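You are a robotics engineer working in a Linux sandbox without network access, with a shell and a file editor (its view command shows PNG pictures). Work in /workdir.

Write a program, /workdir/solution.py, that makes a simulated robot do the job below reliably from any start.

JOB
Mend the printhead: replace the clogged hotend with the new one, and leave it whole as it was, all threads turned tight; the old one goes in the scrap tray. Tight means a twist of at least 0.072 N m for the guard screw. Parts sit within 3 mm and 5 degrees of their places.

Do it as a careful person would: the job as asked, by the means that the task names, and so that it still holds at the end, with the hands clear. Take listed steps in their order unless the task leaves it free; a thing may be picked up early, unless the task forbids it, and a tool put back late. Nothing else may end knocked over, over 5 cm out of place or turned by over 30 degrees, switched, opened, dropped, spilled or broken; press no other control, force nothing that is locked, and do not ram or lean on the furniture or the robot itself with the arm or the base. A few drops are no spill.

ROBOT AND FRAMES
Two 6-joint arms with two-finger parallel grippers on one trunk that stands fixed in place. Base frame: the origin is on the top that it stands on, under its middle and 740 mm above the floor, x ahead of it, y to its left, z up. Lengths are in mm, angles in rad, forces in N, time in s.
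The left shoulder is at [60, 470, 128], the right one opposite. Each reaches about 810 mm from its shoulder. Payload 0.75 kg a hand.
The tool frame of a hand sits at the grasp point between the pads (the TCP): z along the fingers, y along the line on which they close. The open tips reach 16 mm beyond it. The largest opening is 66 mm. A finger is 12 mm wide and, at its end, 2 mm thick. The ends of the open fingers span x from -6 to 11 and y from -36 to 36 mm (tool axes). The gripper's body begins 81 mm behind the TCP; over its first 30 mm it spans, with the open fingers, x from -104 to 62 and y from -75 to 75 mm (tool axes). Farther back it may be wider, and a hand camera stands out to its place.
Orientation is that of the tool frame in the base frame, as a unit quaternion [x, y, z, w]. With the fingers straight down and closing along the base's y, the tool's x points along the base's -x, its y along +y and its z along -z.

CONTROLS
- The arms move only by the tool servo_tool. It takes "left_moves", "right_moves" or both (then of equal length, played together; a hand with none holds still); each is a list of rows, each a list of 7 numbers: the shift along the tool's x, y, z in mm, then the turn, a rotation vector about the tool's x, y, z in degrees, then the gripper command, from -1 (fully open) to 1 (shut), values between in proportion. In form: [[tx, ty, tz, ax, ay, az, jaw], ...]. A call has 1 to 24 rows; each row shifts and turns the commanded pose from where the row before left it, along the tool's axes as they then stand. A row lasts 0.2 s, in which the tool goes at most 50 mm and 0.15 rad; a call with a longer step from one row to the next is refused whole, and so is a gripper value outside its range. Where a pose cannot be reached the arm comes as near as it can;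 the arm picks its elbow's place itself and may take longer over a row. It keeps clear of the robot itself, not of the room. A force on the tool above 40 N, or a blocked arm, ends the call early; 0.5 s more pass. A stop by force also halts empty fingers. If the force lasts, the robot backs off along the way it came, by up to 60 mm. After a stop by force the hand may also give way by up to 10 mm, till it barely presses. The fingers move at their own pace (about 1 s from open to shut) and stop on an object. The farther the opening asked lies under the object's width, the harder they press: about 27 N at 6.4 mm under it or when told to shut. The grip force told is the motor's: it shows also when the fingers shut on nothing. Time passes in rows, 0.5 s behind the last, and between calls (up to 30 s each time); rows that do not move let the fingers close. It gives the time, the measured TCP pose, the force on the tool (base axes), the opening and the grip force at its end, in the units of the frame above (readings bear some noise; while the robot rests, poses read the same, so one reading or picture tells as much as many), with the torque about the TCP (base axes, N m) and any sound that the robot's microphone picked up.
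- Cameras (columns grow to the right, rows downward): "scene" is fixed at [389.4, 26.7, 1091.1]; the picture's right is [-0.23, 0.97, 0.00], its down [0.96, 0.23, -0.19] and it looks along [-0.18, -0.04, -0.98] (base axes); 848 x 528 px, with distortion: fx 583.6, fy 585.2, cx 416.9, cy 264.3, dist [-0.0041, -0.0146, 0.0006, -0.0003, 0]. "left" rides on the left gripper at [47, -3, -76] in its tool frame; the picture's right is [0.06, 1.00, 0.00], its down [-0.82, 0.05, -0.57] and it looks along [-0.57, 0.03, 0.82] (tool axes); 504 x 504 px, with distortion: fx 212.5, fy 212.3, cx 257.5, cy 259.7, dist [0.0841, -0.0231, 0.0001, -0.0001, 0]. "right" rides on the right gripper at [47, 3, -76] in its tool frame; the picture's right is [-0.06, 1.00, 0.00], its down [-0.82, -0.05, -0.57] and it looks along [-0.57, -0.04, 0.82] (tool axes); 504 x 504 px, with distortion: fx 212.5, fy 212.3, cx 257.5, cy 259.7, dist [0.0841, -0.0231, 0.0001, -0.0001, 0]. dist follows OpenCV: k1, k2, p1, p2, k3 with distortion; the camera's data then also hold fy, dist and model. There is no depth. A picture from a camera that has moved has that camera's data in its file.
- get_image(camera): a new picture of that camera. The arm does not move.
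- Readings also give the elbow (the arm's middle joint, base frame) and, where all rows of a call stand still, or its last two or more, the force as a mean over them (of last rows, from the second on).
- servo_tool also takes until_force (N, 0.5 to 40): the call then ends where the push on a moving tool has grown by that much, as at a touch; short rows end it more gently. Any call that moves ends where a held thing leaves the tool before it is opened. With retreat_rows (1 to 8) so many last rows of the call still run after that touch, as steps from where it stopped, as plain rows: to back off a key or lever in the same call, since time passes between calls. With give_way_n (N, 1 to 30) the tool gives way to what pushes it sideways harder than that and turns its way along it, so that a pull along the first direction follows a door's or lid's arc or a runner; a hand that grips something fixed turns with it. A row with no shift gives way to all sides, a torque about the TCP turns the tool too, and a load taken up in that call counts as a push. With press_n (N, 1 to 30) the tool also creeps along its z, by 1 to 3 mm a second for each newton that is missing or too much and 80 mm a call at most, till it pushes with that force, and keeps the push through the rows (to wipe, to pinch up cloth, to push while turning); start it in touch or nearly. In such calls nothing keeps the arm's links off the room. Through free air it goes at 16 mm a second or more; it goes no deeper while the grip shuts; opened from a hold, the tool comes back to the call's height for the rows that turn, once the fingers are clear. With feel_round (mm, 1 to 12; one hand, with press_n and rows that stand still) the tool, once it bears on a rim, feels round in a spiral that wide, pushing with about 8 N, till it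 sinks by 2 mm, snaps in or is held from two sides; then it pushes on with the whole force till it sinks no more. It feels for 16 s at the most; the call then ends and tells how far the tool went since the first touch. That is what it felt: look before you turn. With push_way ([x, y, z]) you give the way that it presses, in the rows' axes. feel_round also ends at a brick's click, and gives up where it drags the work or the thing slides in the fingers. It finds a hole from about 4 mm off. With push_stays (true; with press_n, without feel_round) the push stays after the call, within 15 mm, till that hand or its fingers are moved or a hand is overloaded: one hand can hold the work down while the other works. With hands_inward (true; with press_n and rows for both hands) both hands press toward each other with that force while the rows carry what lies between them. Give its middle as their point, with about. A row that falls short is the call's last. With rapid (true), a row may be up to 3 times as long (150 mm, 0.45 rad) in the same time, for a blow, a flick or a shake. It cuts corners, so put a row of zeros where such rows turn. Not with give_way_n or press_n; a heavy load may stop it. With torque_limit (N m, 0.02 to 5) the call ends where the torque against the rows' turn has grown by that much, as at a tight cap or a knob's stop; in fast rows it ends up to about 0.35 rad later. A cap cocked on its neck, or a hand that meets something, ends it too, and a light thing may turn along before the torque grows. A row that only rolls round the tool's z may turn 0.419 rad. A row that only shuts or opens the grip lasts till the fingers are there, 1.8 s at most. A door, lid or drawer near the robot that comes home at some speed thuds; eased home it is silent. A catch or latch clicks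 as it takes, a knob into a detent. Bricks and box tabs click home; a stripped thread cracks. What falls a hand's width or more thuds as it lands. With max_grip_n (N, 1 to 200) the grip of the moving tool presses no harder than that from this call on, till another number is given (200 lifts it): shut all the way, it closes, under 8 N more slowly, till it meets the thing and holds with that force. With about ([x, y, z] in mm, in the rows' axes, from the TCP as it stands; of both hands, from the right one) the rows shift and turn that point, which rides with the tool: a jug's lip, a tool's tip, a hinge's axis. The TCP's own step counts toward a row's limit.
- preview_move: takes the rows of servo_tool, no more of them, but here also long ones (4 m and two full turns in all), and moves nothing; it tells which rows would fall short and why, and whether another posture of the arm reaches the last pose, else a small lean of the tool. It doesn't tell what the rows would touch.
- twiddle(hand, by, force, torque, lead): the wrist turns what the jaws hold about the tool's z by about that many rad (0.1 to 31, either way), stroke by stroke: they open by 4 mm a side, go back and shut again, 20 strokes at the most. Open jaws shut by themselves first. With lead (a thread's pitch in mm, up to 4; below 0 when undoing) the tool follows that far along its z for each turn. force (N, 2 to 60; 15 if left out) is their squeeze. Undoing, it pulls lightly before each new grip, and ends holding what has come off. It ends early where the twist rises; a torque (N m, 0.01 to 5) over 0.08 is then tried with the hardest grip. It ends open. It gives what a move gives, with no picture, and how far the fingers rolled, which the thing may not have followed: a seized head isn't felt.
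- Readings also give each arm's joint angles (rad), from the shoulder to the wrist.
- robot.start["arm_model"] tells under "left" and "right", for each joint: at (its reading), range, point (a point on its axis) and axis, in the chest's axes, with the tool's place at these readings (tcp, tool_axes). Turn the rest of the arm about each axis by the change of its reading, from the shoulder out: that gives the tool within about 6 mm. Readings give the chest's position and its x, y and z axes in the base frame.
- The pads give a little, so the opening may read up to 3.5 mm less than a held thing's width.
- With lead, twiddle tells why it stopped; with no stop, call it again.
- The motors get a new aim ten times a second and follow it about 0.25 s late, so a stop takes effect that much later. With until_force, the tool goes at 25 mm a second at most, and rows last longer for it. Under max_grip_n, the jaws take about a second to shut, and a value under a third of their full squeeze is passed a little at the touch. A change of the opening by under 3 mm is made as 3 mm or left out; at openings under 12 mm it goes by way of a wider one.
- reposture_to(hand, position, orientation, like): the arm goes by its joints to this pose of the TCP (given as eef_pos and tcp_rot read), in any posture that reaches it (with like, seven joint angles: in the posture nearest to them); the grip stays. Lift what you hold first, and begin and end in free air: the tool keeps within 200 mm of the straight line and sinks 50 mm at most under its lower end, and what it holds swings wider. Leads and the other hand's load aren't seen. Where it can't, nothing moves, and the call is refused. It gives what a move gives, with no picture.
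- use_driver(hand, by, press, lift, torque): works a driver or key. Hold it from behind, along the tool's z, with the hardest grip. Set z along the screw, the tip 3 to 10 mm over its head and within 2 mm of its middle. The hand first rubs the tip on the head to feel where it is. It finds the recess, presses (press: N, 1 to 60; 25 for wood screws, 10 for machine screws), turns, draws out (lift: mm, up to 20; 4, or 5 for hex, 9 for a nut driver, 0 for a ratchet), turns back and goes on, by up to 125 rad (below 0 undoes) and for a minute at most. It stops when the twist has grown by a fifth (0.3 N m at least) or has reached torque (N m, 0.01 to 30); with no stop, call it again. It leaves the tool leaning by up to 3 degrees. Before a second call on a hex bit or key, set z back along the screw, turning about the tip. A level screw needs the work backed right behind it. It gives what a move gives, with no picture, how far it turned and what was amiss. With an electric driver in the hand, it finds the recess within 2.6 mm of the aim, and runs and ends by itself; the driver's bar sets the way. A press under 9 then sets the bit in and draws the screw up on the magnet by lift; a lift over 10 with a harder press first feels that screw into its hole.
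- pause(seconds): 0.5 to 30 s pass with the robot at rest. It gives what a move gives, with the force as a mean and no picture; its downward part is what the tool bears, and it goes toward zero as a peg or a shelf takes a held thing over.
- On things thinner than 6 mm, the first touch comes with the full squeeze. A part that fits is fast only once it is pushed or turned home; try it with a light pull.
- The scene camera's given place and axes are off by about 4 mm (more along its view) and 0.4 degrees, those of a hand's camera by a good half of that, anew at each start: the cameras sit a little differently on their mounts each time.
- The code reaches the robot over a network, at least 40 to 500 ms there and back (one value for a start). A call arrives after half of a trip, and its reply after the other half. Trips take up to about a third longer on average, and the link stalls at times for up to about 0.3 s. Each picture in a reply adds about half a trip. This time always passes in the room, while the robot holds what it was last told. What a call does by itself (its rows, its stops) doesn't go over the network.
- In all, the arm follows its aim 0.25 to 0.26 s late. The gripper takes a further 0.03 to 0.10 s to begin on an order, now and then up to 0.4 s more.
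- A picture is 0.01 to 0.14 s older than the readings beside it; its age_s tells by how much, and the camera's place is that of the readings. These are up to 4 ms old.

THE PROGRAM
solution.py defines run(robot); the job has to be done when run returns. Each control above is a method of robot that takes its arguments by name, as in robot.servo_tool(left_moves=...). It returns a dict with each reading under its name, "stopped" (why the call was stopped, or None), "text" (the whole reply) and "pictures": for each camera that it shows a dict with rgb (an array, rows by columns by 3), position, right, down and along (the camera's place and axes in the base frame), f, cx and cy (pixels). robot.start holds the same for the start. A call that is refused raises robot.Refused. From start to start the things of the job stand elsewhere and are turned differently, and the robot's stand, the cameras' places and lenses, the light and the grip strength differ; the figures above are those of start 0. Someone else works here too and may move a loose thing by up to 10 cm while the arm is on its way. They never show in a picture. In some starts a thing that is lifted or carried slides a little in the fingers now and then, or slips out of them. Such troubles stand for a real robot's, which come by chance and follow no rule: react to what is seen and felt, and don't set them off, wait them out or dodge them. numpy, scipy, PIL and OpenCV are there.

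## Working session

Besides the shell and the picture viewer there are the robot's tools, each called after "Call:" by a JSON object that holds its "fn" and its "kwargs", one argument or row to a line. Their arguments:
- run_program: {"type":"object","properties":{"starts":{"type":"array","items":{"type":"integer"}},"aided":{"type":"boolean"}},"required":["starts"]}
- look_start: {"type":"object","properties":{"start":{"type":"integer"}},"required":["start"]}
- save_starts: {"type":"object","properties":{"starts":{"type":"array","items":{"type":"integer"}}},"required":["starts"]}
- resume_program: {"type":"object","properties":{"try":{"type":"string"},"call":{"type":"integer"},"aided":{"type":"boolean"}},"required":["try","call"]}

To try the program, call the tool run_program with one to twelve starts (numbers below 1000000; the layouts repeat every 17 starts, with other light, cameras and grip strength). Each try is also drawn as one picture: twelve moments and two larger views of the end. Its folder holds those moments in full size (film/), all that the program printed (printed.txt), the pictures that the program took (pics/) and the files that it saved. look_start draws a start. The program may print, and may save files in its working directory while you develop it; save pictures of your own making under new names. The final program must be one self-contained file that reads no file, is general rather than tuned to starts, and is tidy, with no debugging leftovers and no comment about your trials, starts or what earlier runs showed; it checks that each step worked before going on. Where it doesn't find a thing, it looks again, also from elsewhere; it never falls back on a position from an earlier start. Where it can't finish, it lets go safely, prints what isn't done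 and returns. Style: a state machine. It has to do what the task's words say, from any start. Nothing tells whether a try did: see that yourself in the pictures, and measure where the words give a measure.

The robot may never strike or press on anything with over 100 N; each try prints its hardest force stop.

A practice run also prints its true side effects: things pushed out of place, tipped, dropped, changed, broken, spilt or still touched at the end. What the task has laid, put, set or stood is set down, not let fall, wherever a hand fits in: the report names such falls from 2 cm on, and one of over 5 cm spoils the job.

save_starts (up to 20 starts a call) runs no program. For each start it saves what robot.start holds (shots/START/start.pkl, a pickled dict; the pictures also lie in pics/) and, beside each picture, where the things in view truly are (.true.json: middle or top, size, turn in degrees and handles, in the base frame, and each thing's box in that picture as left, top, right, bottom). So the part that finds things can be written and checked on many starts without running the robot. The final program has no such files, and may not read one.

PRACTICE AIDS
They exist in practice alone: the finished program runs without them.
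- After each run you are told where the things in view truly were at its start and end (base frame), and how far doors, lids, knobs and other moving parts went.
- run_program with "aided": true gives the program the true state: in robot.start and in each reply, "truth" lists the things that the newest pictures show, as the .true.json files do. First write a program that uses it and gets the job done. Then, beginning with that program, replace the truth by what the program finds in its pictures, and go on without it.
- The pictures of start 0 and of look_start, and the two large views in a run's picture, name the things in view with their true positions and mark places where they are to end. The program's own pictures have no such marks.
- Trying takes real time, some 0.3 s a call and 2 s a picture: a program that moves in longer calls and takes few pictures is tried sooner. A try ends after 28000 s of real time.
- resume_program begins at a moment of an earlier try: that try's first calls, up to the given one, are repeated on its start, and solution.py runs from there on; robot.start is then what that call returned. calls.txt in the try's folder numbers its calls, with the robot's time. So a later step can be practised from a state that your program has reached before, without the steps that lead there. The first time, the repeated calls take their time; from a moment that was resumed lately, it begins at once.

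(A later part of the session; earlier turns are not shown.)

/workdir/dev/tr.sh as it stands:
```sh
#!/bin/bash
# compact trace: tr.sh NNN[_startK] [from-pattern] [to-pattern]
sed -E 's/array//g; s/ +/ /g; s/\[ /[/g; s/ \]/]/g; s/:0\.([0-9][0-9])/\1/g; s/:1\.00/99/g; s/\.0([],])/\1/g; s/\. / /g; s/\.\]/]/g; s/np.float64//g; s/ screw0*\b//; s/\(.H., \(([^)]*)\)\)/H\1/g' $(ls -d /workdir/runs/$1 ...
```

Call:
{"fn": "run_program", "kwargs": {
  "starts": [18,20,21,22,26,44,28,29,30,31,32,33],
  "aided": true
}}

```text
start 18: the program ran to its end; ended at 992 s after 798 calls; force stops 0; side effects: none; picture: runs/080_start18/film.png
truly, at the start (base frame, mm): new hotend middle [149.0, -201.0, 11.0], turned -4.0 degrees; neck clamp middle [131.0, 120.0, 35.0], turned -90.0 degrees; fan duct middle [112.0, 120.0, 29.0], turned -90.0 degrees; small fan middle [109.0, 120.0, 49.0], turned -90.0 degrees; fan guard middle [112.0, 120.0, 53.0], turned -90.0 degrees; guard screw middle [131.0, 150.0, 54.0], turned -90.0 degrees; guard screw middle [131.0, 90.0, 54.0], turned -90.0 degrees; clogged hotend middle [106.0, 120.0, 23.0], turned -90.0 degrees; scrap tray top [18.0, -225.0, 4.0], turned -90.0 degrees; cross screwdriver middle [296.0, -169.0, 101.0], turned -103.0 degrees; electric cross screwdriver middle [277.0, -250.0, 159.0], turned -103.0 degrees; way bar (green end pushed in: it drives in; red: o middle [282.0, -252.0, 108.0], slid to -5.0 (shut -5.0, open 5.0); leaflet middle [435.0, 142.0, 133.0], turned -81.0 degrees; tool block middle [286.0, -209.0, 35.0], turned -103.0 degrees; electric cross screwdriver shaft middle [277.0, -251.0, 55.0], turned to -0.0 degrees (shut 0.0, open 360.0); printhead carriage middle [138.0, 120.0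, 30.0], turned -90.0 degrees
truly, at the end (base frame, mm): new hotend middle [106.0, 120.0, 23.0], turned -90.0 degrees; neck clamp middle [130.0, 120.0, 35.0], turned -90.0 degrees; fan duct middle [111.0, 120.0, 29.0], turned -90.0 degrees; small fan middle [108.0, 120.0, 49.0], turned -90.0 degrees; fan guard middle [-54.0, 206.0, 3.0], turned 0.0 degrees; guard screw middle [-85.0, 226.0, 7.0], turned -53.0 degrees; guard screw middle [187.0, 20.0, 7.0], turned -11.0 degrees; clogged hotend middle [12.0, -223.0, 15.0], turned 0.0 degrees; scrap tray top [18.0, -224.0, 4.0], turned -90.0 degrees; electric cross screwdriver middle [276.0, -249.0, 159.0], turned -102.0 degrees; way bar (green end pushed in: it drives in; red: o middle [281.0, -251.0, 109.0], slid to -5.0 (shut -5.0, open 5.0); cross screwdriver middle [296.0, -169.0, 101.0], turned -103.0 degrees; electric cross screwdriver shaft middle [276.0, -250.0, 55.0], turned to 9213.6 degrees (shut 0.0, open 360.0); tool block middle [286.0, -209.0, 35.0], turned -103.0 degrees; printhead carriage middle [138.0, 120.0, 30.0], turned -90.0 degrees; scrap tray middle [18.0, -224.0, 13.0], turned -90.0 degrees
truly, parts that move: way bar (green end pushed in: it drives in; red: o slides from -5 (shut) to 5 (open) mm: -5 at the start, -5 to -5 on the way, -5 at the end; electric cross screwdriver shaft turns from 0 (shut) to 360 (open) degrees: -0 at the start, -0 to 9213.6 on the way, 9213.6 at the end
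Trouble: the new hotend does not sit right
Trouble: the fan duct is not where it was
Trouble: the fan duct is not where it was
Trouble: the fan duct is not where it was
Trouble: the fan duct is not where it was
Trouble: a screw does not hang in the guard
Trouble: a screw does not hang in the guard
Trouble: a screw does not hang in the guard
Trouble: a screw does not hang in the guard
Trouble: a screw does not hang in the guard
Trouble: a screw does not hang in the guard
Not done: guard_on, tighten, finish
t 992.1 calls 798

start 20: the program ran to its end; ended at 1516 s after 938 calls; force stops 0; side effects: none; picture: runs/080_start20/film.png
truly, at the start (base frame, mm): new hotend middle [200.0, 10.0, 11.0], turned 134.0 degrees; fan duct middle [88.0, -120.0, 29.0], turned 90.0 degrees; small fan middle [91.0, -120.0, 49.0], turned 90.0 degrees; fan guard middle [88.0, -120.0, 53.0], turned 90.0 degrees; clogged hotend middle [94.0, -120.0, 23.0], turned 90.0 degrees; scrap tray top [182.0, 225.0, 4.0], turned 90.0 degrees; screw block middle [202.0, -290.0, 7.0], turned 90.0 degrees; scrap tray middle [182.0, 225.0, 13.0], turned 90.0 degrees; printhead carriage middle [62.0, -120.0, 30.0], turned 90.0 degrees; cross screwdriver middle [-26.0, 187.0, 101.0], turned 87.0 degrees; electric cross screwdriver middle [-22.0, 270.0, 159.0], turned 87.0 degrees; tool block middle [-24.0, 228.0, 35.0], turned 87.0 degrees
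truly, at the end (base frame, mm): new hotend middle [-8.0, -252.0, 11.0], turned 44.0 degrees; neck clamp middle [172.0, -223.0, 5.0], turned 179.0 degrees; fan duct middle [187.0, -89.0, 24.0], turned 113.0 degrees; small fan middle [195.0, -124.0, 5.0], turned 88.0 degrees; fan guard middle [82.0, -253.0, 3.0], turned 90.0 degrees; guard screw middle [63.0, -283.0, 7.0], turned -24.0 degrees; guard screw middle [63.0, -223.0, 7.0], turned 51.0 degrees; clogged hotend middle [182.0, 225.0, 15.0], turned -30.0 degrees; scrap tray top [182.0, 225.0, 4.0], turned 90.0 degrees; electric cross screwdriver middle [-22.0, 268.0, 159.0], turned 86.0 degrees; cross screwdriver middle [-26.0, 187.0, 101.0], turned 86.0 degrees; way bar (green end pushed in: it drives in; red: o middle [-26.0, 269.0, 108.0], slid to -5.0 (shut -5.0, open 5.0); tool block middle [-23.0, 228.0, 35.0], turned 86.0 degrees; scrap tray middle [182.0, 225.0, 13.0], turned 90.0 degrees; screw block middle [202.0, -290.0, 7.0], turned 90.0 degrees; printhead carriage middle [62.0, -120.0, 30.0], turned 90.0 degrees
truly, parts that move: way bar (green end pushed in: it drives in; red: o slides from -5 (shut) to 5 (open) mm: -5 at the start, -5 to -5 on the way, -5 at the end; electric cross screwdriver shaft turns from 0 (shut) to 360 (open) degrees: -0 at the start, -0 to 13834.4 on the way, 13834.4 at the end
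Trouble: stopped in row 5 (right hand): the held thing left the tool; the commanded pose is now the measured one
Trouble: the clogged hotend is not where it was
Trouble: stopped in row 1 (right hand): the held thing left the tool; the commanded pose is now the measured one
Trouble: the new hotend does not sit right
Trouble: the new hotend does not sit right
Trouble: the new hotend does not find its seat
Trouble: the new hotend does not find its seat
Trouble: the new hotend does not find its seat
Not done: new_in, clamp_on, duct_on, guard_on, tighten, finish
t 1515.5 calls 938

start 21: the program ran to its end; ended at 1291 s after 883 calls; force stops 14, the hardest at 68 N; side effects: ph carriage was pushed out of place; picture: runs/080_start21/film.png
truly, at the start (base frame, mm): new hotend middle [107.0, 31.0, 11.0], turned 20.0 degrees; fan duct middle [62.0, 170.0, 29.0], turned -90.0 degrees; small fan middle [59.0, 170.0, 49.0], turned -90.0 degrees; fan guard middle [62.0, 170.0, 53.0], turned -90.0 degrees; guard screw middle [81.0, 200.0, 54.0], turned -90.0 degrees; clogged hotend middle [56.0, 170.0, 23.0], turned -90.0 degrees; scrap tray top [34.0, -134.0, 4.0], turned -15.0 degrees; leaflet middle [298.0, 226.0, 133.0], turned -85.0 degrees; electric cross screwdriver middle [195.0, -162.0, 159.0], turned -92.0 degrees; way bar (green end pushed in: it drives in; red: o middle [200.0, -162.0, 108.0], slid to -5.0 (shut -5.0, open 5.0); printhead carriage middle [88.0, 170.0, 30.0], turned -90.0 degrees; electric cross screwdriver shaft middle [195.0, -162.0, 55.0], turned to -0.0 degrees (shut 0.0, open 360.0); tool block middle [196.0, -120.0, 35.0], turned -92.0 degrees; cross screwdriver middle [197.0, -79.0, 101.0], turned -92.0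 degrees
truly, at the end (base frame, mm): new hotend middle [131.0, 0.0, 11.0], turned 0.0 degrees; neck clamp middle [-62.0, 151.0, 5.0], turned -135.0 degrees; fan duct middle [59.0, 285.0, 19.0], turned -89.0 degrees; small fan middle [56.0, 285.0, 39.0], turned -89.0 degrees; fan guard middle [-61.0, 244.0, 3.0], turned -135.0 degrees; guard screw middle [-26.0, 251.0, 7.0], turned 68.0 degrees; guard screw middle [-67.0, 209.0, 7.0], turned 78.0 degrees; clogged hotend middle [79.0, 138.0, 21.0], turned 102.0 degrees; scrap tray top [34.0, -134.0, 4.0], turned -15.0 degrees; electric cross screwdriver middle [189.0, -161.0, 159.0], turned -101.0 degrees; way bar (green end pushed in: it drives in; red: o middle [195.0, -163.0, 109.0], slid to -5.0 (shut -5.0, open 5.0); cross screwdriver middle [197.0, -81.0, 101.0], turned -93.0 degrees; leaflet middle [298.0, 226.0, 133.0], turned -85.0 degrees; electric cross screwdriver shaft middle [191.0, -164.0, 55.0], turned to 16602.0 degrees (shut 0.0, open 360.0); printhead carriage middle [128.0, 95.0, 34.0], turned -41.0 degrees; tool block middle [194.0, -122.0, 35.0], turned -93.0 degrees
truly, parts that move: way bar (green end pushed in: it drives in; red: o slides from -5 (shut) to 5 (open) mm: -5 at the start, -5 to -5 on the way, -5 at the end; electric cross screwdriver shaft turns from 0 (shut) to 360 (open) degrees: -0 at the start, -0 to 16602 on the way, 16602 at the end
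Trouble: stopped in row 7 (right hand): the force on the tool passed its limit at 40 N (the readings are from after the stop) (hand on the other arm); the commanded pose is now the measured one
Trouble: stopped in row 15 (right hand): the force on the tool passed its limit at 52 N (the readings are from after the stop) (hand on the other arm); the commanded pose is now the measured one
Trouble: stopped in row 15 (right hand): the force on the tool passed its limit at 47 N (the readings are from after the stop) (hand on the other arm); the commanded pose is now the measured one
Trouble: stopped in row 7 (left hand): the force on the tool passed its limit at 44 N (the readings are from after the stop); the commanded pose is now the measured one
Trouble: stopped in row 7 (left hand): the force on the tool passed its limit at 43 N (the readings are from after the stop); the commanded pose is now the measured one
Trouble: stopped in row 1 (left hand): the force on the tool passed its limit at 50 N (the readings are from after the stop); the commanded pose is now the measured one
Trouble: stopped in row 6 (left hand): the force on the tool passed its limit at 40 N (the readings are from after the stop); the commanded pose is now the measured one
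Trouble: the left hand out of reach, approached as far as the arm can
Trouble: the left hand out of reach, approached as far as the arm can
Trouble: the left hand out of reach, approached as far as the arm can
Trouble: the left hand out of reach, approached as far as the arm can
Trouble: the left hand out of reach, approached as far as the arm can
Trouble: the left hand out of reach, approached as far as the arm can
Trouble: the left hand out of reach, approached as far as the arm can
Trouble: the left hand cannot get at the clogged hotend
Trouble: stopped in row 6 (left hand): the force on the tool passed its limit at 57 N (the readings are from after the stop); the commanded pose is now the measured one
Trouble: stopped in row 4 (left hand): the force on the tool passed its limit at 46 N (the readings are from after the stop); the commanded pose is now the measured one
Trouble: the fingers did not shut on the clogged hotend as they should
Trouble: the fingers did not shut on the clogged hotend as they should
Not done: old_out, scrap, fetch_new, new_in, clamp_on, duct_on, guard_on, tighten, finish
t 1290.5 calls 872

start 22: the program ran to its end; ended at 1481 s after 884 calls; force stops 0; side effects: none; picture: runs/080_start22/film.png
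truly, at the start (base frame, mm): new hotend middle [142.0, -125.0, 11.0], turned 83.0 degrees; neck clamp middle [181.0, 70.0, 35.0], turned -90.0 degrees; fan duct middle [162.0, 70.0, 29.0], turned -90.0 degrees; small fan middle [159.0, 70.0, 49.0], turned -90.0 degrees; fan guard middle [162.0, 70.0, 53.0], turned -90.0 degrees; guard screw middle [181.0, 100.0, 54.0], turned -90.0 degrees; guard screw middle [181.0, 40.0, 54.0], turned -90.0 degrees; clogged hotend middle [156.0, 70.0, 23.0], turned -90.0 degrees; scrap tray top [68.0, -275.0, 4.0], turned -90.0 degrees; cross screwdriver middle [288.0, -224.0, 101.0], turned -53.0 degrees; electric cross screwdriver middle [339.0, -290.0, 159.0], turned -53.0 degrees; way bar (green end pushed in: it drives in; red: o middle [342.0, -288.0, 108.0], slid to -5.0 (shut -5.0, open 5.0); tool block middle [312.0, -257.0, 35.0], turned -53.0 degrees; electric cross screwdriver shaft middle [338.0, -291.0, 55.0], turned to -0.0 degrees (shut 0.0, open 360.0); printhead carriage middle [188.0, 70.0, 30.0], turned -90.0 degrees; leaflet middle [491.0, 71.0, 133.0], turned -92.0 degrees
truly, at the end (base frame, mm): new hotend middle [156.0, 70.0, 23.0], turned -90.0 degrees; fan duct middle [162.0, 69.0, 29.0], turned -90.0 degrees; small fan middle [159.0, 69.0, 49.0], turned -90.0 degrees; fan guard middle [162.0, 70.0, 53.0], turned -90.0 degrees; guard screw middle [181.0, 100.0, 54.0], turned -46.0 degrees; clogged hotend middle [70.0, -272.0, 15.0], turned -30.0 degrees; scrap tray top [68.0, -271.0, 4.0], turned -90.0 degrees; cross screwdriver middle [288.0, -225.0, 101.0], turned -53.0 degrees; electric cross screwdriver middle [338.0, -295.0, 159.0], turned -68.0 degrees; way bar (green end pushed in: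 it drives in; red: o middle [342.0, -291.0, 109.0], slid to -5.0 (shut -5.0, open 5.0); scrap tray middle [68.0, -271.0, 13.0], turned -90.0 degrees; screw block middle [48.0, 240.0, 7.0], turned -90.0 degrees; tool block middle [312.0, -257.0, 35.0], turned -53.0 degrees; electric cross screwdriver shaft middle [338.0, -292.0, 55.0], turned to 9906.7 degrees (shut 0.0, open 360.0); printhead carriage middle [188.0, 70.0, 30.0], turned -90.0 degrees
truly, parts that move: way bar (green end pushed in: it drives in; red: o slides from -5 (shut) to 5 (open) mm: -5 at the start, -5 to 5 on the way, -5 at the end; electric cross screwdriver shaft turns from 0 (shut) to 360 (open) degrees: -0 at the start, -0 to 14292.1 on the way, 9906.7 at the end
Trouble: the neck clamp does not sit right
Done: the new hotend is in, the guard screws are tight, and the clogged hotend lies in the scrap tray.
t 1480.8 calls 884

start 26: the program ran to its end; ended at 975 s after 709 calls; force stops 0; side effects: none; picture: runs/080_start26/film.png
truly, at the start (base frame, mm): new hotend middle [234.0, -46.0, 11.0], turned -57.0 degrees; neck clamp middle [181.0, 70.0, 35.0], turned -90.0 degrees; fan duct middle [162.0, 70.0, 29.0], turned -90.0 degrees; small fan middle [159.0, 70.0, 49.0], turned -90.0 degrees; fan guard middle [162.0, 70.0, 53.0], turned -90.0 degrees; guard screw middle [181.0, 100.0, 54.0], turned -90.0 degrees; guard screw middle [181.0, 40.0, 54.0], turned -90.0 degrees; clogged hotend middle [156.0, 70.0, 23.0], turned -90.0 degrees; scrap tray top [68.0, -275.0, 4.0], turned -90.0 degrees; cross screwdriver middle [186.0, -177.0, 101.0], turned -88.0 degrees; electric cross screwdriver middle [190.0, -260.0, 159.0], turned -88.0 degrees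; leaflet middle [442.0, 22.0, 133.0], turned -96.0 degrees; way bar (green end pushed in: it drives in; red: o middle [195.0, -260.0, 108.0], slid to -5.0 (shut -5.0, open 5.0); tool block middle [188.0, -218.0, 35.0], turned -88.0 degrees; electric cross screwdriver shaft middle [189.0, -260.0, 55.0], turned to -0.0 degrees (shut 0.0, open 360.0); printhead carriage middle [188.0, 70.0, 30.0], turned -90.0 degrees
truly, at the end (base frame, mm): new hotend middle [156.0, 70.0, 23.0], turned -90.0 degrees; neck clamp middle [181.0, 69.0, 35.0], turned -91.0 degrees; fan duct middle [283.0, 179.0, 18.0], turned -64.0 degrees; small fan middle [194.0, 192.0, 5.0], turned -93.0 degrees; fan guard middle [119.0, 208.0, 3.0], turned -91.0 degrees; guard screw middle [139.0, 237.0, 7.0], turned 90.0 degrees; guard screw middle [138.0, 177.0, 7.0], turned -156.0 degrees; clogged hotend middle [72.0, -272.0, 15.0], turned 31.0 degrees; scrap tray top [68.0, -273.0, 4.0], turned -90.0 degrees; electric cross screwdriver middle [189.0, -258.0, 159.0], turned -95.0 degrees; cross screwdriver middle [186.0, -177.0, 101.0], turned -88.0 degrees; way bar (green end pushed in: it drives in; red: o middle [194.0, -259.0, 109.0], slid to -5.0 (shut -5.0, open 5.0); electric cross screwdriver shaft middle [189.0, -260.0, 55.0], turned to 10916.6 degrees (shut 0.0, open 360.0); tool block middle [188.0, -218.0, 35.0], turned -88.0 degrees; scrap tray middle [68.0, -273.0, 13.0], turned -90.0 degrees; screw block middle [48.0, 240.0, 7.0], turned -90.0 degrees
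truly, parts that move: way bar (green end pushed in: it drives in; red: o slides from -5 (shut) to 5 (open) mm: -5 at the start, -5 to -5 on the way, -5 at the end; electric cross screwdriver shaft turns from 0 (shut) to 360 (open) degrees: -0 at the start, -0 to 10916.6 on the way, 10916.6 at the end
Trouble: the fan duct has slipped from the fingers
Trouble: the fan duct is not to be seen
Trouble: the fan duct is not to be seen
Trouble: the fan duct is not where it was
Trouble: the fan duct is not to be seen
Trouble: the fan duct is not where it was
Trouble: the fan duct is not to be seen
Trouble: the fan duct is not where it was
Trouble: the fan duct is not to be seen
Trouble: the fan duct is not where it was
Trouble: the fan duct is not where it was
Trouble: the fan duct is not to be seen
Trouble: the fan duct is not where it was
Not done: duct_on, guard_on, tighten, finish
t 974.8 calls 709

start 44: the program ran to its end; ended at 1831 s after 1319 calls; force stops 0; side effects: none; picture: runs/080_start44/film.png
truly, at the start (base frame, mm): new hotend middle [274.0, -41.0, 11.0], turned -100.0 degrees; neck clamp middle [181.0, 70.0, 35.0], turned -90.0 degrees; fan duct middle [162.0, 70.0, 29.0], turned -90.0 degrees; small fan middle [159.0, 70.0, 49.0], turned -90.0 degrees; fan guard middle [162.0, 70.0, 53.0], turned -90.0 degrees; guard screw middle [181.0, 100.0, 54.0], turned -90.0 degrees; guard screw middle [181.0, 40.0, 54.0], turned -90.0 degrees; clogged hotend middle [156.0, 70.0, 23.0], turned -90.0 degrees; electric cross screwdriver middle [251.0, -211.0, 159.0], turned -54.0 degrees; way bar (green end pushed in: it drives in; red: o middle [255.0, -209.0, 108.0], slid to -5.0 (shut -5.0, open 5.0); cross screwdriver middle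 [201.0, -145.0, 101.0], turned -54.0 degrees; tool block middle [225.0, -178.0, 35.0], turned -54.0 degrees; leaflet middle [472.0, 17.0, 133.0], turned -86.0 degrees; printhead carriage middle [188.0, 70.0, 30.0], turned -90.0 degrees; scrap tray middle [68.0, -275.0, 13.0], turned -90.0 degrees
truly, at the end (base frame, mm): new hotend middle [156.0, 69.0, 23.0], turned -90.0 degrees; neck clamp middle [181.0, 69.0, 35.0], turned -90.0 degrees; fan duct middle [162.0, 70.0, 29.0], turned -90.0 degrees; small fan middle [159.0, 70.0, 49.0], turned -90.0 degrees; fan guard middle [163.0, 70.0, 53.0], turned -90.0 degrees; guard screw middle [181.0, 100.0, 54.0], turned 165.0 degrees; guard screw middle [181.0, 40.0, 54.0], turned -58.0 degrees; clogged hotend middle [78.0, -265.0, 15.0], turned -30.0 degrees; scrap tray top [74.0, -276.0, 4.0], turned -90.0 degrees; electric cross screwdriver middle [250.0, -216.0, 159.0], turned -68.0 degrees; cross screwdriver middle [201.0, -145.0, 101.0], turned -54.0 degrees; way bar (green end pushed in: it drives in; red: o middle [255.0, -212.0, 109.0], slid to -5.0 (shut -5.0, open 5.0); electric cross screwdriver shaft middle [250.0, -213.0, 55.0], turned to 8365.7 degrees (shut 0.0, open 360.0); tool block middle [225.0, -178.0, 35.0], turned -54.0 degrees; scrap tray middle [74.0, -276.0, 13.0], turned -90.0 degrees; screw block middle [48.0, 240.0, 7.0], turned -90.0 degrees
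truly, parts that move: way bar (green end pushed in: it drives in; red: o slides from -5 (shut) to 5 (open) mm: -5 at the start, -5 to 5 on the way, -5 at the end; electric cross screwdriver shaft turns from 0 (shut) to 360 (open) degrees: -0 at the start, -0 to 12829.5 on the way, 8365.7 at the end
Trouble: the clogged hotend is not where it was
Trouble: the fan duct is not where it was
Trouble: the fan guard does not find its seat
Trouble: the fan guard does not find its seat
Done: the new hotend is in, the guard screws are tight, and the clogged hotend lies in the scrap tray.
t 1830.9 calls 1319

start 28: the program ran to its end; ended at 888 s after 592 calls; force stops 0; side effects: none; picture: runs/080_start28/film.png
truly, at the start (base frame, mm): new hotend middle [158.0, -55.0, 11.0], turned 68.0 degrees; neck clamp middle [131.0, 70.0, 35.0], turned -90.0 degrees; fan duct middle [112.0, 70.0, 29.0], turned -90.0 degrees; small fan middle [109.0, 70.0, 49.0], turned -90.0 degrees; fan guard middle [112.0, 70.0, 53.0], turned -90.0 degrees; guard screw middle [131.0, 100.0, 54.0], turned -90.0 degrees; clogged hotend middle [106.0, 70.0, 23.0], turned -90.0 degrees; scrap tray top [81.0, -241.0, 4.0], turned -46.0 degrees; leaflet middle [439.0, 102.0, 133.0], turned -83.0 degrees; cross screwdriver middle [248.0, -239.0, 101.0], turned -101.0 degrees; electric cross screwdriver middle [233.0, -321.0, 159.0], turned -101.0 degrees; printhead carriage middle [138.0, 70.0, 30.0], turned -90.0 degrees; way bar (green end pushed in: it drives in; red: o middle [238.0, -322.0, 108.0], slid to -5.0 (shut -5.0, open 5.0); tool block middle [240.0, -280.0, 35.0], turned -101.0 degrees; electric cross screwdriver shaft middle [232.0, -321.0, 55.0], turned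 to -0.0 degrees (shut 0.0, open 360.0); scrap tray middle [81.0, -241.0, 13.0], turned -46.0 degrees
truly, at the end (base frame, mm): new hotend middle [107.0, 70.0, 23.0], turned -91.0 degrees; neck clamp middle [132.0, 69.0, 35.0], turned -90.0 degrees; fan duct middle [174.0, 194.0, 19.0], turned -91.0 degrees; small fan middle [171.0, 193.0, 39.0], turned -91.0 degrees; fan guard middle [90.0, 208.0, 3.0], turned -90.0 degrees; guard screw middle [109.0, 238.0, 7.0], turned -55.0 degrees; guard screw middle [108.0, 178.0, 7.0], turned 51.0 degrees; clogged hotend middle [76.0, -239.0, 15.0], turned -18.0 degrees; scrap tray top [81.0, -240.0, 4.0], turned -46.0 degrees; electric cross screwdriver middle [231.0, -323.0, 159.0], turned -100.0 degrees; cross screwdriver middle [248.0, -239.0, 101.0], turned -101.0 degrees; way bar (green end pushed in: it drives in; red: o middle [236.0, -323.0, 109.0], slid to -5.0 (shut -5.0, open 5.0); electric cross screwdriver shaft middle [232.0, -321.0, 55.0], turned to 13359.7 degrees (shut 0.0, open 360.0); tool block middle [240.0, -280.0, 35.0], turned -101.0 degrees; scrap tray middle [81.0, -240.0, 13.0], turned -46.0 degrees; screw block middle [-2.0, 240.0, 7.0], turned -90.0 degrees
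truly, parts that move: way bar (green end pushed in: it drives in; red: o slides from -5 (shut) to 5 (open) mm: -5 at the start, -5 to -5 on the way, -5 at the end; electric cross screwdriver shaft turns from 0 (shut) to 360 (open) degrees: -0 at the start, -0 to 13359.7 on the way, 13359.7 at the end
Trouble: the new hotend is not where it was
Trouble: the fan duct is not where it was
Trouble: the fan duct is gone from under the hand
Trouble: the fingers did not shut on the fan duct as they should
Trouble: the fan duct is gone from under the hand
Trouble: the fan duct is gone from under the hand
Trouble: the fan duct is not where it was
Not done: duct_on, guard_on, tighten, finish
t 888.2 calls 592

start 29: the program ran to its end; ended at 2555 s after 1468 calls; force stops 0; side effects: none; picture: runs/080_start29/film.png
truly, at the start (base frame, mm): new hotend middle [287.0, -5.0, 11.0], turned 114.0 degrees; neck clamp middle [181.0, 120.0, 35.0], turned -90.0 degrees; fan duct middle [162.0, 120.0, 29.0], turned -90.0 degrees; small fan middle [159.0, 120.0, 49.0], turned -90.0 degrees; fan guard middle [162.0, 120.0, 53.0], turned -90.0 degrees; guard screw middle [181.0, 150.0, 54.0], turned -90.0 degrees; clogged hotend middle [156.0, 120.0, 23.0], turned -90.0 degrees; scrap tray top [68.0, -225.0, 4.0], turned -90.0 degrees; cross screwdriver middle [263.0, -101.0, 101.0], turned -97.0 degrees; electric cross screwdriver middle [254.0, -184.0, 159.0], turned -97.0 degrees; way bar (green end pushed in: it drives in; red: o middle [258.0, -184.0, 108.0], slid to -5.0 (shut -5.0, open 5.0); tool block middle [258.0, -142.0, 35.0], turned -97.0 degrees; electric cross screwdriver shaft middle [253.0, -184.0, 55.0], turned to -0.0 degrees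 (shut 0.0, open 360.0); leaflet middle [463.0, 72.0, 133.0], turned -92.0 degrees; printhead carriage middle [188.0, 120.0, 30.0], turned -90.0 degrees; scrap tray middle [68.0, -225.0, 13.0], turned -90.0 degrees
truly, at the end (base frame, mm): new hotend middle [156.0, 120.0, 23.0], turned -90.0 degrees; neck clamp middle [181.0, 121.0, 35.0], turned -91.0 degrees; fan duct middle [162.0, 120.0, 29.0], turned -90.0 degrees; small fan middle [159.0, 120.0, 49.0], turned -90.0 degrees; fan guard middle [162.0, 119.0, 53.0], turned -90.0 degrees; guard screw middle [181.0, 150.0, 54.0], turned 168.0 degrees; guard screw middle [181.0, 90.0, 54.0], turned -171.0 degrees; clogged hotend middle [66.0, -219.0, 15.0], turned -1.0 degrees; scrap tray top [68.0, -225.0, 4.0], turned -90.0 degrees; cross screwdriver middle [268.0, -99.0, 101.0], turned -97.0 degrees; scrap tray middle [68.0, -225.0, 13.0], turned -90.0 degrees; screw block middle [48.0, 290.0, 7.0], turned -90.0 degrees; tool block middle [260.0, -141.0, 35.0], turned -99.0 degrees; electric cross screwdriver shaft middle [36.0, -109.0, 28.0], turned to 8801.7 degrees (shut 0.0, open 360.0); printhead carriage middle [188.0, 120.0, 30.0], turned -90.0 degrees; way bar (green end pushed in: it drives in; red: o middle [77.0, -74.0, 24.0], slid to 4.9 (shut -5.0, open 5.0)
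truly, parts that move: way bar (green end pushed in: it drives in; red: o slides from -5 (shut) to 5 (open) mm: -5 at the start, -5 to 5 on the way, 4.9 at the end; electric cross screwdriver shaft turns from 0 (shut) to 360 (open) degrees: -0 at the start, -0 to 13455.2 on the way, 8801.7 at the end
Trouble: the driver does not find its hole
Trouble: the neck clamp is not where it was
Trouble: stopped in row 13 (right hand): the held thing left the tool; the commanded pose is now the measured one
Trouble: the electric driver is not to be seen
Trouble: the electric driver is not to be seen
Trouble: the electric driver is not to be seen
Trouble: the electric driver is not to be seen
Trouble: the electric driver is not to be seen
Trouble: the electric driver is not to be seen
Trouble: the electric driver is not to be seen
Trouble: the electric driver is not to be seen
Trouble: the electric driver is not to be seen
Trouble: the electric driver is not to be seen
Trouble: the electric driver is not to be seen
Trouble: the electric driver is not to be seen
Trouble: the electric driver is not to be seen
Trouble: the electric driver is not to be seen
Trouble: the electric driver is not to be seen
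Trouble: the electric driver is not to be seen
Trouble: the electric driver is not to be seen
Trouble: the electric driver is not to be seen
Trouble: the electric driver is not to be seen
Trouble: the electric driver is not to be seen
Not done: finish
t 2554.8 calls 1468

start 30: the program ran to its end; ended at 1023 s after 696 calls; force stops 0; side effects: none; picture: runs/080_start30/film.png
truly, at the start (base frame, mm): new hotend middle [212.0, -53.0, 11.0], turned 108.0 degrees; fan duct middle [162.0, 70.0, 29.0], turned -90.0 degrees; small fan middle [159.0, 70.0, 49.0], turned -90.0 degrees; fan guard middle [162.0, 70.0, 53.0], turned -90.0 degrees; guard screw middle [181.0, 100.0, 54.0], turned -90.0 degrees; guard screw middle [181.0, 40.0, 54.0], turned -90.0 degrees; clogged hotend middle [156.0, 70.0, 23.0], turned -90.0 degrees; scrap tray top [68.0, -275.0, 4.0], turned -90.0 degrees; leaflet middle [423.0, 67.0, 133.0], turned -98.0 degrees; cross screwdriver middle [180.0, -200.0, 101.0], turned -89.0 degrees; electric cross screwdriver middle [182.0, -283.0, 159.0], turned -89.0 degrees; way bar (green end pushed in: it drives in; red: o middle [187.0, -284.0, 108.0], slid to -5.0 (shut -5.0, open 5.0); printhead carriage middle [188.0, 70.0, 30.0], turned -90.0 degrees; tool block middle [180.0, -241.0, 35.0], turned -89.0 degrees; electric cross screwdriver shaft middle [181.0, -284.0, 55.0], turned to -0.0 degrees (shut 0.0, open 360.0); screw block middle [48.0, 240.0, 7.0], turned -90.0 degrees
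truly, at the end (base frame, mm): new hotend middle [156.0, 70.0, 23.0], turned -91.0 degrees; fan duct middle [162.0, 69.0, 29.0], turned -90.0 degrees; small fan middle [160.0, 69.0, 49.0], turned -90.0 degrees; fan guard middle [163.0, 70.0, 53.0], turned -90.0 degrees; guard screw middle [181.0, 100.0, 54.0], turned -148.0 degrees; guard screw middle [181.0, 40.0, 54.0], turned 151.0 degrees; clogged hotend middle [70.0, -274.0, 15.0], turned -30.0 degrees; scrap tray top [68.0, -274.0, 4.0], turned -90.0 degrees; electric cross screwdriver middle [184.0, -287.0, 159.0], turned -90.0 degrees; cross screwdriver middle [180.0, -201.0, 101.0], turned -89.0 degrees; way bar (green end pushed in: it drives in; red: o middle [188.0, -286.0, 108.0], slid to -5.0 (shut -5.0, open 5.0); electric cross screwdriver shaft middle [182.0, -284.0, 55.0], turned to 6698.0 degrees (shut 0.0, open 360.0); tool block middle [181.0, -242.0, 35.0], turned -89.0 degrees; scrap tray middle [68.0, -274.0, 13.0], turned -90.0 degrees; screw block middle [48.0, 240.0, 7.0], turned -90.0 degrees; printhead carriage middle [188.0, 70.0, 30.0], turned -90.0 degrees
truly, parts that move: way bar (green end pushed in: it drives in; red: o slides from -5 (shut) to 5 (open) mm: -5 at the start, -5 to 5 on the way, -5 at the end; electric cross screwdriver shaft turns from 0 (shut) to 360 (open) degrees: -0 at the start, -0 to 11432.7 on the way, 6698 at the end
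Trouble: the new hotend is not where it was
Done: the new hotend is in, the guard screws are tight, and the clogged hotend lies in the scrap tray.
t 1023.1 calls 696

start 31: the program ran to its end; ended at 941 s after 707 calls; force stops 0; side effects: none; picture: runs/080_start31/film.png
truly, at the start (base frame, mm): new hotend middle [202.0, -132.0, 11.0], turned 109.0 degrees; neck clamp middle [181.0, 70.0, 35.0], turned -90.0 degrees; fan duct middle [162.0, 70.0, 29.0], turned -90.0 degrees; small fan middle [159.0, 70.0, 49.0], turned -90.0 degrees; fan guard middle [162.0, 70.0, 53.0], turned -90.0 degrees; guard screw middle [181.0, 100.0, 54.0], turned -90.0 degrees; guard screw middle [181.0, 40.0, 54.0], turned -90.0 degrees; clogged hotend middle [156.0, 70.0, 23.0], turned -90.0 degrees; scrap tray top [68.0, -275.0, 4.0], turned -90.0 degrees; cross screwdriver middle [247.0, -241.0, 101.0], turned -109.0 degrees; leaflet middle [455.0, 44.0, 133.0], turned -84.0 degrees; electric cross screwdriver middle [221.0, -320.0, 159.0], turned -109.0 degrees; printhead carriage middle [188.0, 70.0, 30.0], turned -90.0 degrees; tool block middle [233.0, -280.0, 35.0], turned -109.0 degrees; scrap tray middle [68.0, -275.0, 13.0], turned -90.0 degrees; screw block middle [48.0, 240.0, 7.0], turned -90.0 degrees
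truly, at the end (base frame, mm): new hotend middle [156.0, 69.0, 23.0], turned -90.0 degrees; neck clamp middle [181.0, 70.0, 35.0], turned -90.0 degrees; fan duct middle [162.0, 69.0, 29.0], turned -90.0 degrees; small fan middle [159.0, 69.0, 49.0], turned -90.0 degrees; fan guard middle [163.0, 69.0, 53.0], turned -90.0 degrees; guard screw middle [181.0, 100.0, 54.0], turned 123.0 degrees; guard screw middle [181.0, 40.0, 54.0], turned -54.0 degrees; clogged hotend middle [66.0, -272.0, 15.0], turned 177.0 degrees; scrap tray top [68.0, -275.0, 4.0], turned -90.0 degrees; electric cross screwdriver middle [223.0, -318.0, 159.0], turned -110.0 degrees; cross screwdriver middle [247.0, -241.0, 101.0], turned -109.0 degrees; way bar (green end pushed in: it drives in; red: o middle [227.0, -321.0, 108.0], slid to -5.0 (shut -5.0, open 5.0); tool block middle [234.0, -280.0, 35.0], turned -109.0 degrees; scrap tray middle [68.0, -275.0, 13.0], turned -90.0 degrees; screw block middle [48.0, 240.0, 7.0], turned -90.0 degrees; printhead carriage middle [188.0, 70.0, 30.0], turned -90.0 degrees
truly, parts that move: way bar (green end pushed in: it drives in; red: o slides from -5 (shut) to 5 (open) mm: -5 at the start, -5 to 5 on the way, -5 at the end; electric cross screwdriver shaft turns from 0 (shut) to 360 (open) degrees: -0 at the start, -0 to 10620.9 on the way, 6017.9 at the end
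Done: the new hotend is in, the guard screws are tight, and the clogged hotend lies in the scrap tray.
t 940.7 calls 707

start 32: the program ran to its end; ended at 979 s after 740 calls; force stops 0; side effects: none; picture: runs/080_start32/film.png
truly, at the start (base frame, mm): new hotend middle [99.0, -88.0, 11.0], turned -178.0 degrees; neck clamp middle [181.0, 70.0, 35.0], turned -90.0 degrees; fan duct middle [162.0, 70.0, 29.0], turned -90.0 degrees; small fan middle [159.0, 70.0, 49.0], turned -90.0 degrees; fan guard middle [162.0, 70.0, 53.0], turned -90.0 degrees; guard screw middle [181.0, 100.0, 54.0], turned -90.0 degrees; guard screw middle [181.0, 40.0, 54.0], turned -90.0 degrees; clogged hotend middle [156.0, 70.0, 23.0], turned -90.0 degrees; electric cross screwdriver middle [291.0, -197.0, 159.0], turned -85.0 degrees; way bar (green end pushed in: it drives in; red: o middle [296.0, -197.0, 108.0], slid to -5.0 (shut -5.0, open 5.0); cross screwdriver middle [283.0, -114.0, 101.0], turned -85.0 degrees; electric cross screwdriver shaft middle [290.0, -198.0, 55.0], turned to -0.0 degrees (shut 0.0, open 360.0); tool block middle [286.0, -155.0, 35.0], turned -85.0 degrees; leaflet middle [477.0, -17.0, 133.0], turned -84.0 degrees; printhead carriage middle [188.0, 70.0, 30.0], turned -90.0 degrees; scrap tray middle [68.0, -275.0, 13.0], turned -90.0 degrees
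truly, at the end (base frame, mm): new hotend middle [156.0, 70.0, 23.0], turned -90.0 degrees; neck clamp middle [181.0, 69.0, 35.0], turned -90.0 degrees; fan duct middle [162.0, 69.0, 29.0], turned -90.0 degrees; small fan middle [159.0, 70.0, 49.0], turned -90.0 degrees; fan guard middle [163.0, 70.0, 53.0], turned -90.0 degrees; guard screw middle [181.0, 100.0, 54.0], turned -61.0 degrees; guard screw middle [181.0, 40.0, 54.0], turned -63.0 degrees; clogged hotend middle [76.0, -264.0, 15.0], turned 0.0 degrees; scrap tray top [75.0, -272.0, 4.0], turned -90.0 degrees; electric cross screwdriver middle [290.0, -195.0, 159.0], turned -84.0 degrees; way bar (green end pushed in: it drives in; red: o middle [295.0, -196.0, 108.0], slid to -5.0 (shut -5.0, open 5.0); cross screwdriver middle [283.0, -114.0, 101.0], turned -85.0 degrees; electric cross screwdriver shaft middle [290.0, -197.0, 55.0], turned to 5927.8 degrees (shut 0.0, open 360.0); scrap tray middle [75.0, -272.0, 13.0], turned -90.0 degrees; screw block middle [48.0, 240.0, 7.0], turned -90.0 degrees; tool block middle [287.0, -155.0, 35.0], turned -85.0 degrees
truly, parts that move: way bar (green end pushed in: it drives in; red: o slides from -5 (shut) to 5 (open) mm: -5 at the start, -5 to 5 on the way, -5 at the end; electric cross screwdriver shaft turns from 0 (shut) to 360 (open) degrees: -0 at the start, -0 to 10548.3 on the way, 5927.8 at the end
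Done: the new hotend is in, the guard screws are tight, and the clogged hotend lies in the scrap tray.
t 979.5 calls 740

start 33: the program ran to its end; ended at 1031 s after 743 calls; force stops 0; side effects: none; picture: runs/080_start33/film.png
truly, at the start (base frame, mm): new hotend middle [235.0, 4.0, 11.0], turned 115.0 degrees; fan duct middle [112.0, 120.0, 29.0], turned -90.0 degrees; small fan middle [109.0, 120.0, 49.0], turned -90.0 degrees; fan guard middle [112.0, 120.0, 53.0], turned -90.0 degrees; guard screw middle [131.0, 150.0, 54.0], turned -90.0 degrees; guard screw middle [131.0, 90.0, 54.0], turned -90.0 degrees; clogged hotend middle [106.0, 120.0, 23.0], turned -90.0 degrees; scrap tray top [18.0, -225.0, 4.0], turned -90.0 degrees; leaflet middle [394.0, -11.0, 133.0], turned -91.0 degrees; cross screwdriver middle [163.0, -174.0, 101.0], turned -64.0 degrees; electric cross screwdriver middle [200.0, -248.0, 159.0], turned -64.0 degrees; way bar (green end pushed in: it drives in; red: o middle [204.0, -247.0, 108.0], slid to -5.0 (shut -5.0, open 5.0); printhead carriage middle [138.0, 120.0, 30.0], turned -90.0 degrees; tool block middle [181.0, -211.0, 35.0], turned -64.0 degrees; scrap tray middle [18.0, -225.0, 13.0], turned -90.0 degrees; screw block middle [-2.0, 290.0, 7.0], turned -90.0 degrees
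truly, at the end (base frame, mm): new hotend middle [106.0, 119.0, 23.0], turned -90.0 degrees; fan duct middle [111.0, 120.0, 29.0], turned -90.0 degrees; small fan middle [108.0, 120.0, 49.0], turned -90.0 degrees; fan guard middle [111.0, 120.0, 53.0], turned -90.0 degrees; guard screw middle [131.0, 150.0, 54.0], turned -19.0 degrees; guard screw middle [131.0, 90.0, 54.0], turned 63.0 degrees; clogged hotend middle [16.0, -219.0, 15.0], turned 0.0 degrees; scrap tray top [18.0, -225.0, 4.0], turned -90.0 degrees; electric cross screwdriver middle [199.0, -252.0, 159.0], turned -64.0 degrees; cross screwdriver middle [164.0, -174.0, 101.0], turned -64.0 degrees; way bar (green end pushed in: it drives in; red: o middle [204.0, -249.0, 109.0], slid to -5.0 (shut -5.0, open 5.0); electric cross screwdriver shaft middle [201.0, -250.0, 55.0], turned to 5427.3 degrees (shut 0.0, open 360.0); tool block middle [182.0, -211.0, 35.0], turned -64.0 degrees; printhead carriage middle [138.0, 120.0, 30.0], turned -90.0 degrees; scrap tray middle [18.0, -225.0, 13.0], turned -90.0 degrees; screw block middle [-2.0, 290.0, 7.0], turned -90.0 degrees
truly, parts that move: way bar (green end pushed in: it drives in; red: o slides from -5 (shut) to 5 (open) mm: -5 at the start, -5 to 5 on the way, -5 at the end; electric cross screwdriver shaft turns from 0 (shut) to 360 (open) degrees: -0 at the start, -0 to 9928.6 on the way, 5427.3 at the end
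Done: the new hotend is in, the guard screws are tight, and the clogged hotend lies in the scrap tray.
t 1031.3 calls 743
```

```bash
cd /workdir; dev/tr.sh 080_start28 '=== duct_on' | grep -v "spot tool\|spot electric\|spot scrap\|back_off\|spot fan guard" | cut -c1-200 | head -50
```

```text
=== duct_on call 454 t=694
[454] t=694 > install fan duct
[454] t=694 > remove fan duct 
[454] t=694 > pick_up left fan duct 
[454] t=694 > take left fan duct 
[457] obs l [0.3 -0.1 -1.2 -0.1 0.3 -0.2] print72 carri82 hoten81 clamp74 duct36 fan06 est[61 228.6 19] true[164 195 19] y-87.8/-91.0 t0.0/0 H[-76.9, 157.3, 34]
[457] spot fan duct False 
[457] ## Trouble: the fan duct is not where it was
=== recover call 457 t=698
[461] t=703 > look_round 
[468] spot fan duct (([36., 228]), -179) est[62.1 228.7 19] true[164 195 19] y91.5/-91.0 t0.0/0
[468] spot clogged hotend (([85., -207]), 72) est[74.9 -237.9 14] true[76 -239 15] y-17.7/-18.0 t0.0/0
=== duct_on call 468 t=710
[468] t=710 > install fan duct
[468] t=710 > remove fan duct 
[468] t=710 > pick_up left fan duct 
[468] t=710 > take left fan duct 
[471] obs l [-0 -0.3 -0.4 0 0.1 -0.1] print71 carri84 hoten64 clamp84 duct53 fan06 est[88.4 213.6 17.5] true[164 195 19] y90.0/-91.0 t0.0/0 H[-49.5, 142.6, 32.5]
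[471] spot fan duct False 
[474] obs l [0.1 0.1 0.1 0 0 0] print70 carri88 hoten76 clamp62 duct51 fan12 est[93.3 211.4 18.6] true[164 195 19] y89.8/-91.0 t0.2/0 H[-44.6, 140.4, 33.6]
[474] spot fan duct False 
[477] obs l [0.2 -0.1 0.1 -0 0 -0] print78 carri81 hoten76 clamp81 duct45 fan00 est[93.3 211.4 18.6] true[164 195 19] y89.8/-91.0 t0.2/0 H[-44.6, 140.4, 33.5]
[477] ## Trouble: the fan duct is gone from under the hand
=== recover call 477 t=726
[481] t=730 > look_round 
[488] spot fan duct (([128., 199]), 177) est[153.8 197.7 19] true[164 195 19] y86.8/-91.0 t0.0/0
[488] spot clogged hotend (([85., -207]), 72) est[74.9 -237.9 14] true[76 -239 15] y-17.7/-18.0 t0.0/0
=== duct_on call 488 t=737
[488] t=737 > install fan duct
[488] t=737 > remove fan duct 
[488] t=737 > pick_up left fan duct 
[488] t=737 > take left fan duct 
[491] obs l [-0.6 0.3 0.5 0.1 0 0.1] print90 carri88 hoten72 clamp73 duct82 fan12 est[162.4 195.1 20.1] true[164 195 19] y88.1/-91.0 t0.3/0 H[24.9, 124.7, 34.9]
[494] obs l [-0.1 0.3 -0.1 -0.1 -0 0.1] print82 carri93 hoten44 clamp69 duct69 fan19 est[162.5 195.2 20.5] true[164 195 19] y88.5/-91.0 t1.0/0 H[25 , 124.6, 35.4]
[494] spot fan duct False 
[497] obs l [0.2 -0.2 0.2 0 -0 -0] print90 carri85 hoten41 clamp73 duct76 fan25 est[162.5 195.3 21.6] true[164 195 19] y88.7/-91.0 t0.9/0 H[25 , 124.7, 36.5]
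[504] obs l [-0.1 -0.1 -0.6 -0 -0 -0.2] print91 carri89 hoten15 clamp69 duct75 fan25 est[167.1 194.3 21.5] true[168 193 19] y88.7/-91.0 t0.8/0 H[29.7, 123.8, 36.3]
[514] obs l [0.1 -0.4 0.2 0 0 -0.1] print87 carri83 hoten82 clamp77 duct60 fan31 est[169.3 195 21.4] true[171 194 19] y88.5/-91.0 t0.8/0 H[31.9, 124.5, 36.1]
[521] ## Trouble: the fingers did not shut on the fan duct as they should
=== recover call 521 t=787
[526] t=793 > look_round 
[533] spot fan duct (([36., 228]), -178) est[62 228.8 19] true[174 194 19] y91.9/-91.0 t0.0/0
[533] spot clogged hotend (([85., -207]), 72) est[74.9 -237.9 14] true[76 -239 15] y-17.7/-18.0 t0.0/0
=== duct_on call 533 t=800
[533] t=800 > install fan duct
[533] t=800 > remove fan duct 
[533] t=800 > pick_up left fan duct 
[533] t=800 > take left fan duct 
[536] obs l [0 -0.3 -0.5 -0 0.2 -0] print78 carri84 hoten87 clamp74 duct54 fan06 est[88.5 213.1 17.7] true[174 194 19] y89.8/-91.0 t0.0/0 H[-49 , 142.2, 32.7]
[536] spot fan duct False 
```

```bash
cd /workdir; f() { grep -v "spot tool\|spot electric\|spot scrap\|back_off\|look_round\|> remove\|> install\|> pick_up"; }; dev/tr.sh 080_start18 '=== duct_on' | f | grep -v "spot clogged" | cut -c1-180 | head -60
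```

```text
=== duct_on call 497 t=630
[497] t=630 > take left fan duct 
[500] obs l [0.6 0.5 -0.2 -0.1 0.1 0.2] print87 carri78 hoten27 clamp81 duct27 fan12 est[154.1 210.5 19] true[160 252 19] y89.6/-91.0 t0.0/0 H[23.9, 89.5, 34]
[500] spot fan duct False 
[500] ## Trouble: the fan duct is not where it was
=== recover call 500 t=632
[511] spot fan guard (([100., 255]), 0) est[74.4 254.6 4.1] true[82 252 3] y-90.2/-90.0 t0.4/0
[511] spot fan duct False 
[536] spot fan duct (([127., 211]), 178) est[153 209.5 19] true[160 252 19] y87.6/-91.0 t0.0/0
=== duct_on call 536 t=678
[536] t=678 > take left fan duct 
[539] obs l [0.2 0.1 -0.3 0.1 0.1 0.1] print88 carri85 hoten07 clamp81 duct25 fan19 est[153 209.5 19] true[160 252 19] y87.6/-91.0 t0.0/0 H[22.9, 88.5, 33.9]
[539] spot fan duct False 
[539] ## Trouble: the fan duct is not where it was
=== recover call 539 t=682
[550] spot fan guard (([100., 255]), 0) est[74.4 254.6 4.1] true[82 252 3] y-90.2/-90.0 t0.4/0
[550] spot fan duct (([128., 210]), 180) est[154.4 210.3 19] true[160 252 19] y89.9/-91.0 t0.0/0
=== duct_on call 550 t=694
[550] t=694 > take left fan duct 
[553] obs l [-0 0.2 0.1 -0 0 0] print94 carri74 hoten00 clamp77 duct18 fan25 est[154.4 210.3 19] true[160 252 19] y89.9/-91.0 t0.0/0 H[24.3, 89.4, 33.9]
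[553] spot fan duct False 
[553] ## Trouble: the fan duct is not where it was
=== recover call 553 t=703
[564] spot fan guard (([100., 255]), 0) est[74.4 254.6 4.1] true[82 252 3] y-90.2/-90.0 t0.4/0
[564] spot fan duct (([127., 208]), 180) est[152.6 208.2 19] true[160 252 19] y89.6/-91.0 t0.0/0
=== duct_on call 564 t=714
[564] t=714 > take left fan duct 
[567] obs l [-0.2 -0.3 -0.2 0.1 0.1 -0.1] print84 carri76 hoten33 clamp77 duct28 fan19 est[152.6 208.2 19] true[160 252 19] y89.6/-91.0 t0.0/0 H[22.5, 87.3, 33.9]
[567] spot fan duct False 
[567] ## Trouble: the fan duct is not where it was
=== recover call 567 t=723
[578] spot fan guard (([100., 255]), 0) est[74.4 254.6 4.1] true[82 252 3] y-90.2/-90.0 t0.4/0
[578] spot fan duct (([180., 250]), -1) est[154.1 249.8 19] true[160 252 19] y-90.6/-91.0 t0.0/0
=== duct_on call 578 t=733
[578] t=733 > take left fan duct 
[581] obs l [-0.2 -0 0.3 -0 0 -0.1] print84 carri79 hoten21 clamp74 duct92 fan99 est[153.3 253.7 19.8] true[160 252 19] y-90.9/-91.0 t0.6/0 H[22.9, 132.7, 34.7]
[584] obs l [0.3 0.1 0.1 0 -0.2 0.1] print74 carri70 hoten52 clamp66 duct93 fan99 est[153 253.9 20.2] true[160 252 19] y-91.0/-91.0 t0.5/0 H[22.6, 133 , 34.9]
[591] obs l [-0.1 0.2 0.2 0 0 -0.1] print89 carri67 hoten19 clamp72 duct69 fan75 est[154.3 255.4 55.1] true[161 255 52] y-90.5/-90.0 t4.1/1 H[24.1, 135.6, 69.8]
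[591] obs l [0 -0.1 -0 0 -0 -0] print88 carri67 hoten19 clamp72 duct73 fan69 est[154.2 255.4 55.1] true[161 255 52] y-90.5/-90.0 t4.4/1 H[24 , 135.7, 69.8]
[594] obs l [0.1 -0.8 -0.9 -0.1 -0.1 -0.1] print82 carri99 hoten00 clamp00 duct77 fan99 est[101.6 125.2 90.3] true[110 123 87] y-90.0/-90.0 t5.9/5 H[-27.8, 2.8, 105]
[594] t=756 > land fan duct
[597] obs l [-0.1 0.6 0.8 -0.1 -0.1 0] print93 carri94 hoten62 clamp25 duct98 fan99 est[105.1 119.5 47.9] true[113 118 48] y-90.1/-90.0 t1.1/2 H[-24.9, -1.5, 62.6]
[601] t=764 > lower fan duct
[603] !! None stopped in row 2 (left hand): it sank and bears again, or is held from two sides; the commanded pose is now the measured one
[606] obs l [-0.6 -0.1 0.1 -0 0.4 0.1] print78 carri73 hoten77 clamp14 duct70 fan94 est[104.2 121 29.3] true[112 120 29] y-90.6/-90.0 t0.6/0 H[-25.4, -0.5, 43.9]
 -> lower -0.23974498802467537
[606] t=772 > let_go left fan duct carriage
[609] t=776 > check_seated fan duct
[611] obs l [-0 -0.2 0 0 -0.2 -0.1] print84 carri83 hoten61 clamp00 duct82 fan99 est[104.5 120.9 29.3] true[112 120 29] y-90.2/-90.0 t0.6/0 H[-25.5, -0.7, 43.9]
[613] obs l [0.5 0.1 0.1 0 -0.2 -0] print87 carri86 hoten78 clamp00 duct76 fan99 est[104.5 121 29] true[112 120 29] y-90.2/-90.0 t0.5/0 H[-25.5, -0.7, 43.9]
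=== guard_on call 613 t=778
[613] t=778 > take left fan guard 
[616] obs l [0.9 -0.1 0.8 0.1 0 0] print77 carri74 hoten81 clamp30 duct87 fan62 guard89 est[74.3 254.6 4] true[82 252 3] y-90.3/-90.0 t0.3/0 H[-56.6, 132.8, 7.4]
[619] obs l [-0.3 0.6 0.1 -0.1 0 0] print74 carri56 hoten79 clamp42 duct86 fan69 guard88 est[74.6 254.5 3.5] true[82 252 3] y-90.4/-90.0 t0.4/0 H[-56.4, 132.6, 6.9]
[627] obs l [0.2 -0.3 0.3 0 -0.2 -0] print87 carri60 hoten95 clamp30 duct82 fan69 guard99 est[75.6 253.8 40.3] true[83 251 41] y-90.4/-90.0 t0.5/0 H[-55.5, 132.1, 43.7]
[630] obs l [0.1 -0.1 -0.7 -0.1 -0.3 -0] print90 carri99 hoten00 clamp00 duct67 fan00 guard93 est[103.6 122.2 80.6] true[111 120 81] y-90.6/-90.0 t0.4/0 H[-26.7, 0.8, 84.2]
[630] t=798 > land_guard
[630] t=798 > aim_screws 
[634] obs l [0.1 0.3 0.3 -0 -0.1 -0.1] print92 carri80 hoten00 clamp05 duct77 fan00 guard89 est[79.7 122 70.4] true[87 120 70] y-90.0/-90.0 t0.3/0 H[-50.7, 0.5, 74]
[639] obs l [0 -0 -0.3 0 -0.1 0.1] print81 carri99 hoten00 clamp12 duct00 fan00 guard89 screw80 screw80 est[104.9 122.7 65.6] true[112 121 65] y-90.4/-90.0 t0.3/0 H[-25.4, 1.2, 69.
```

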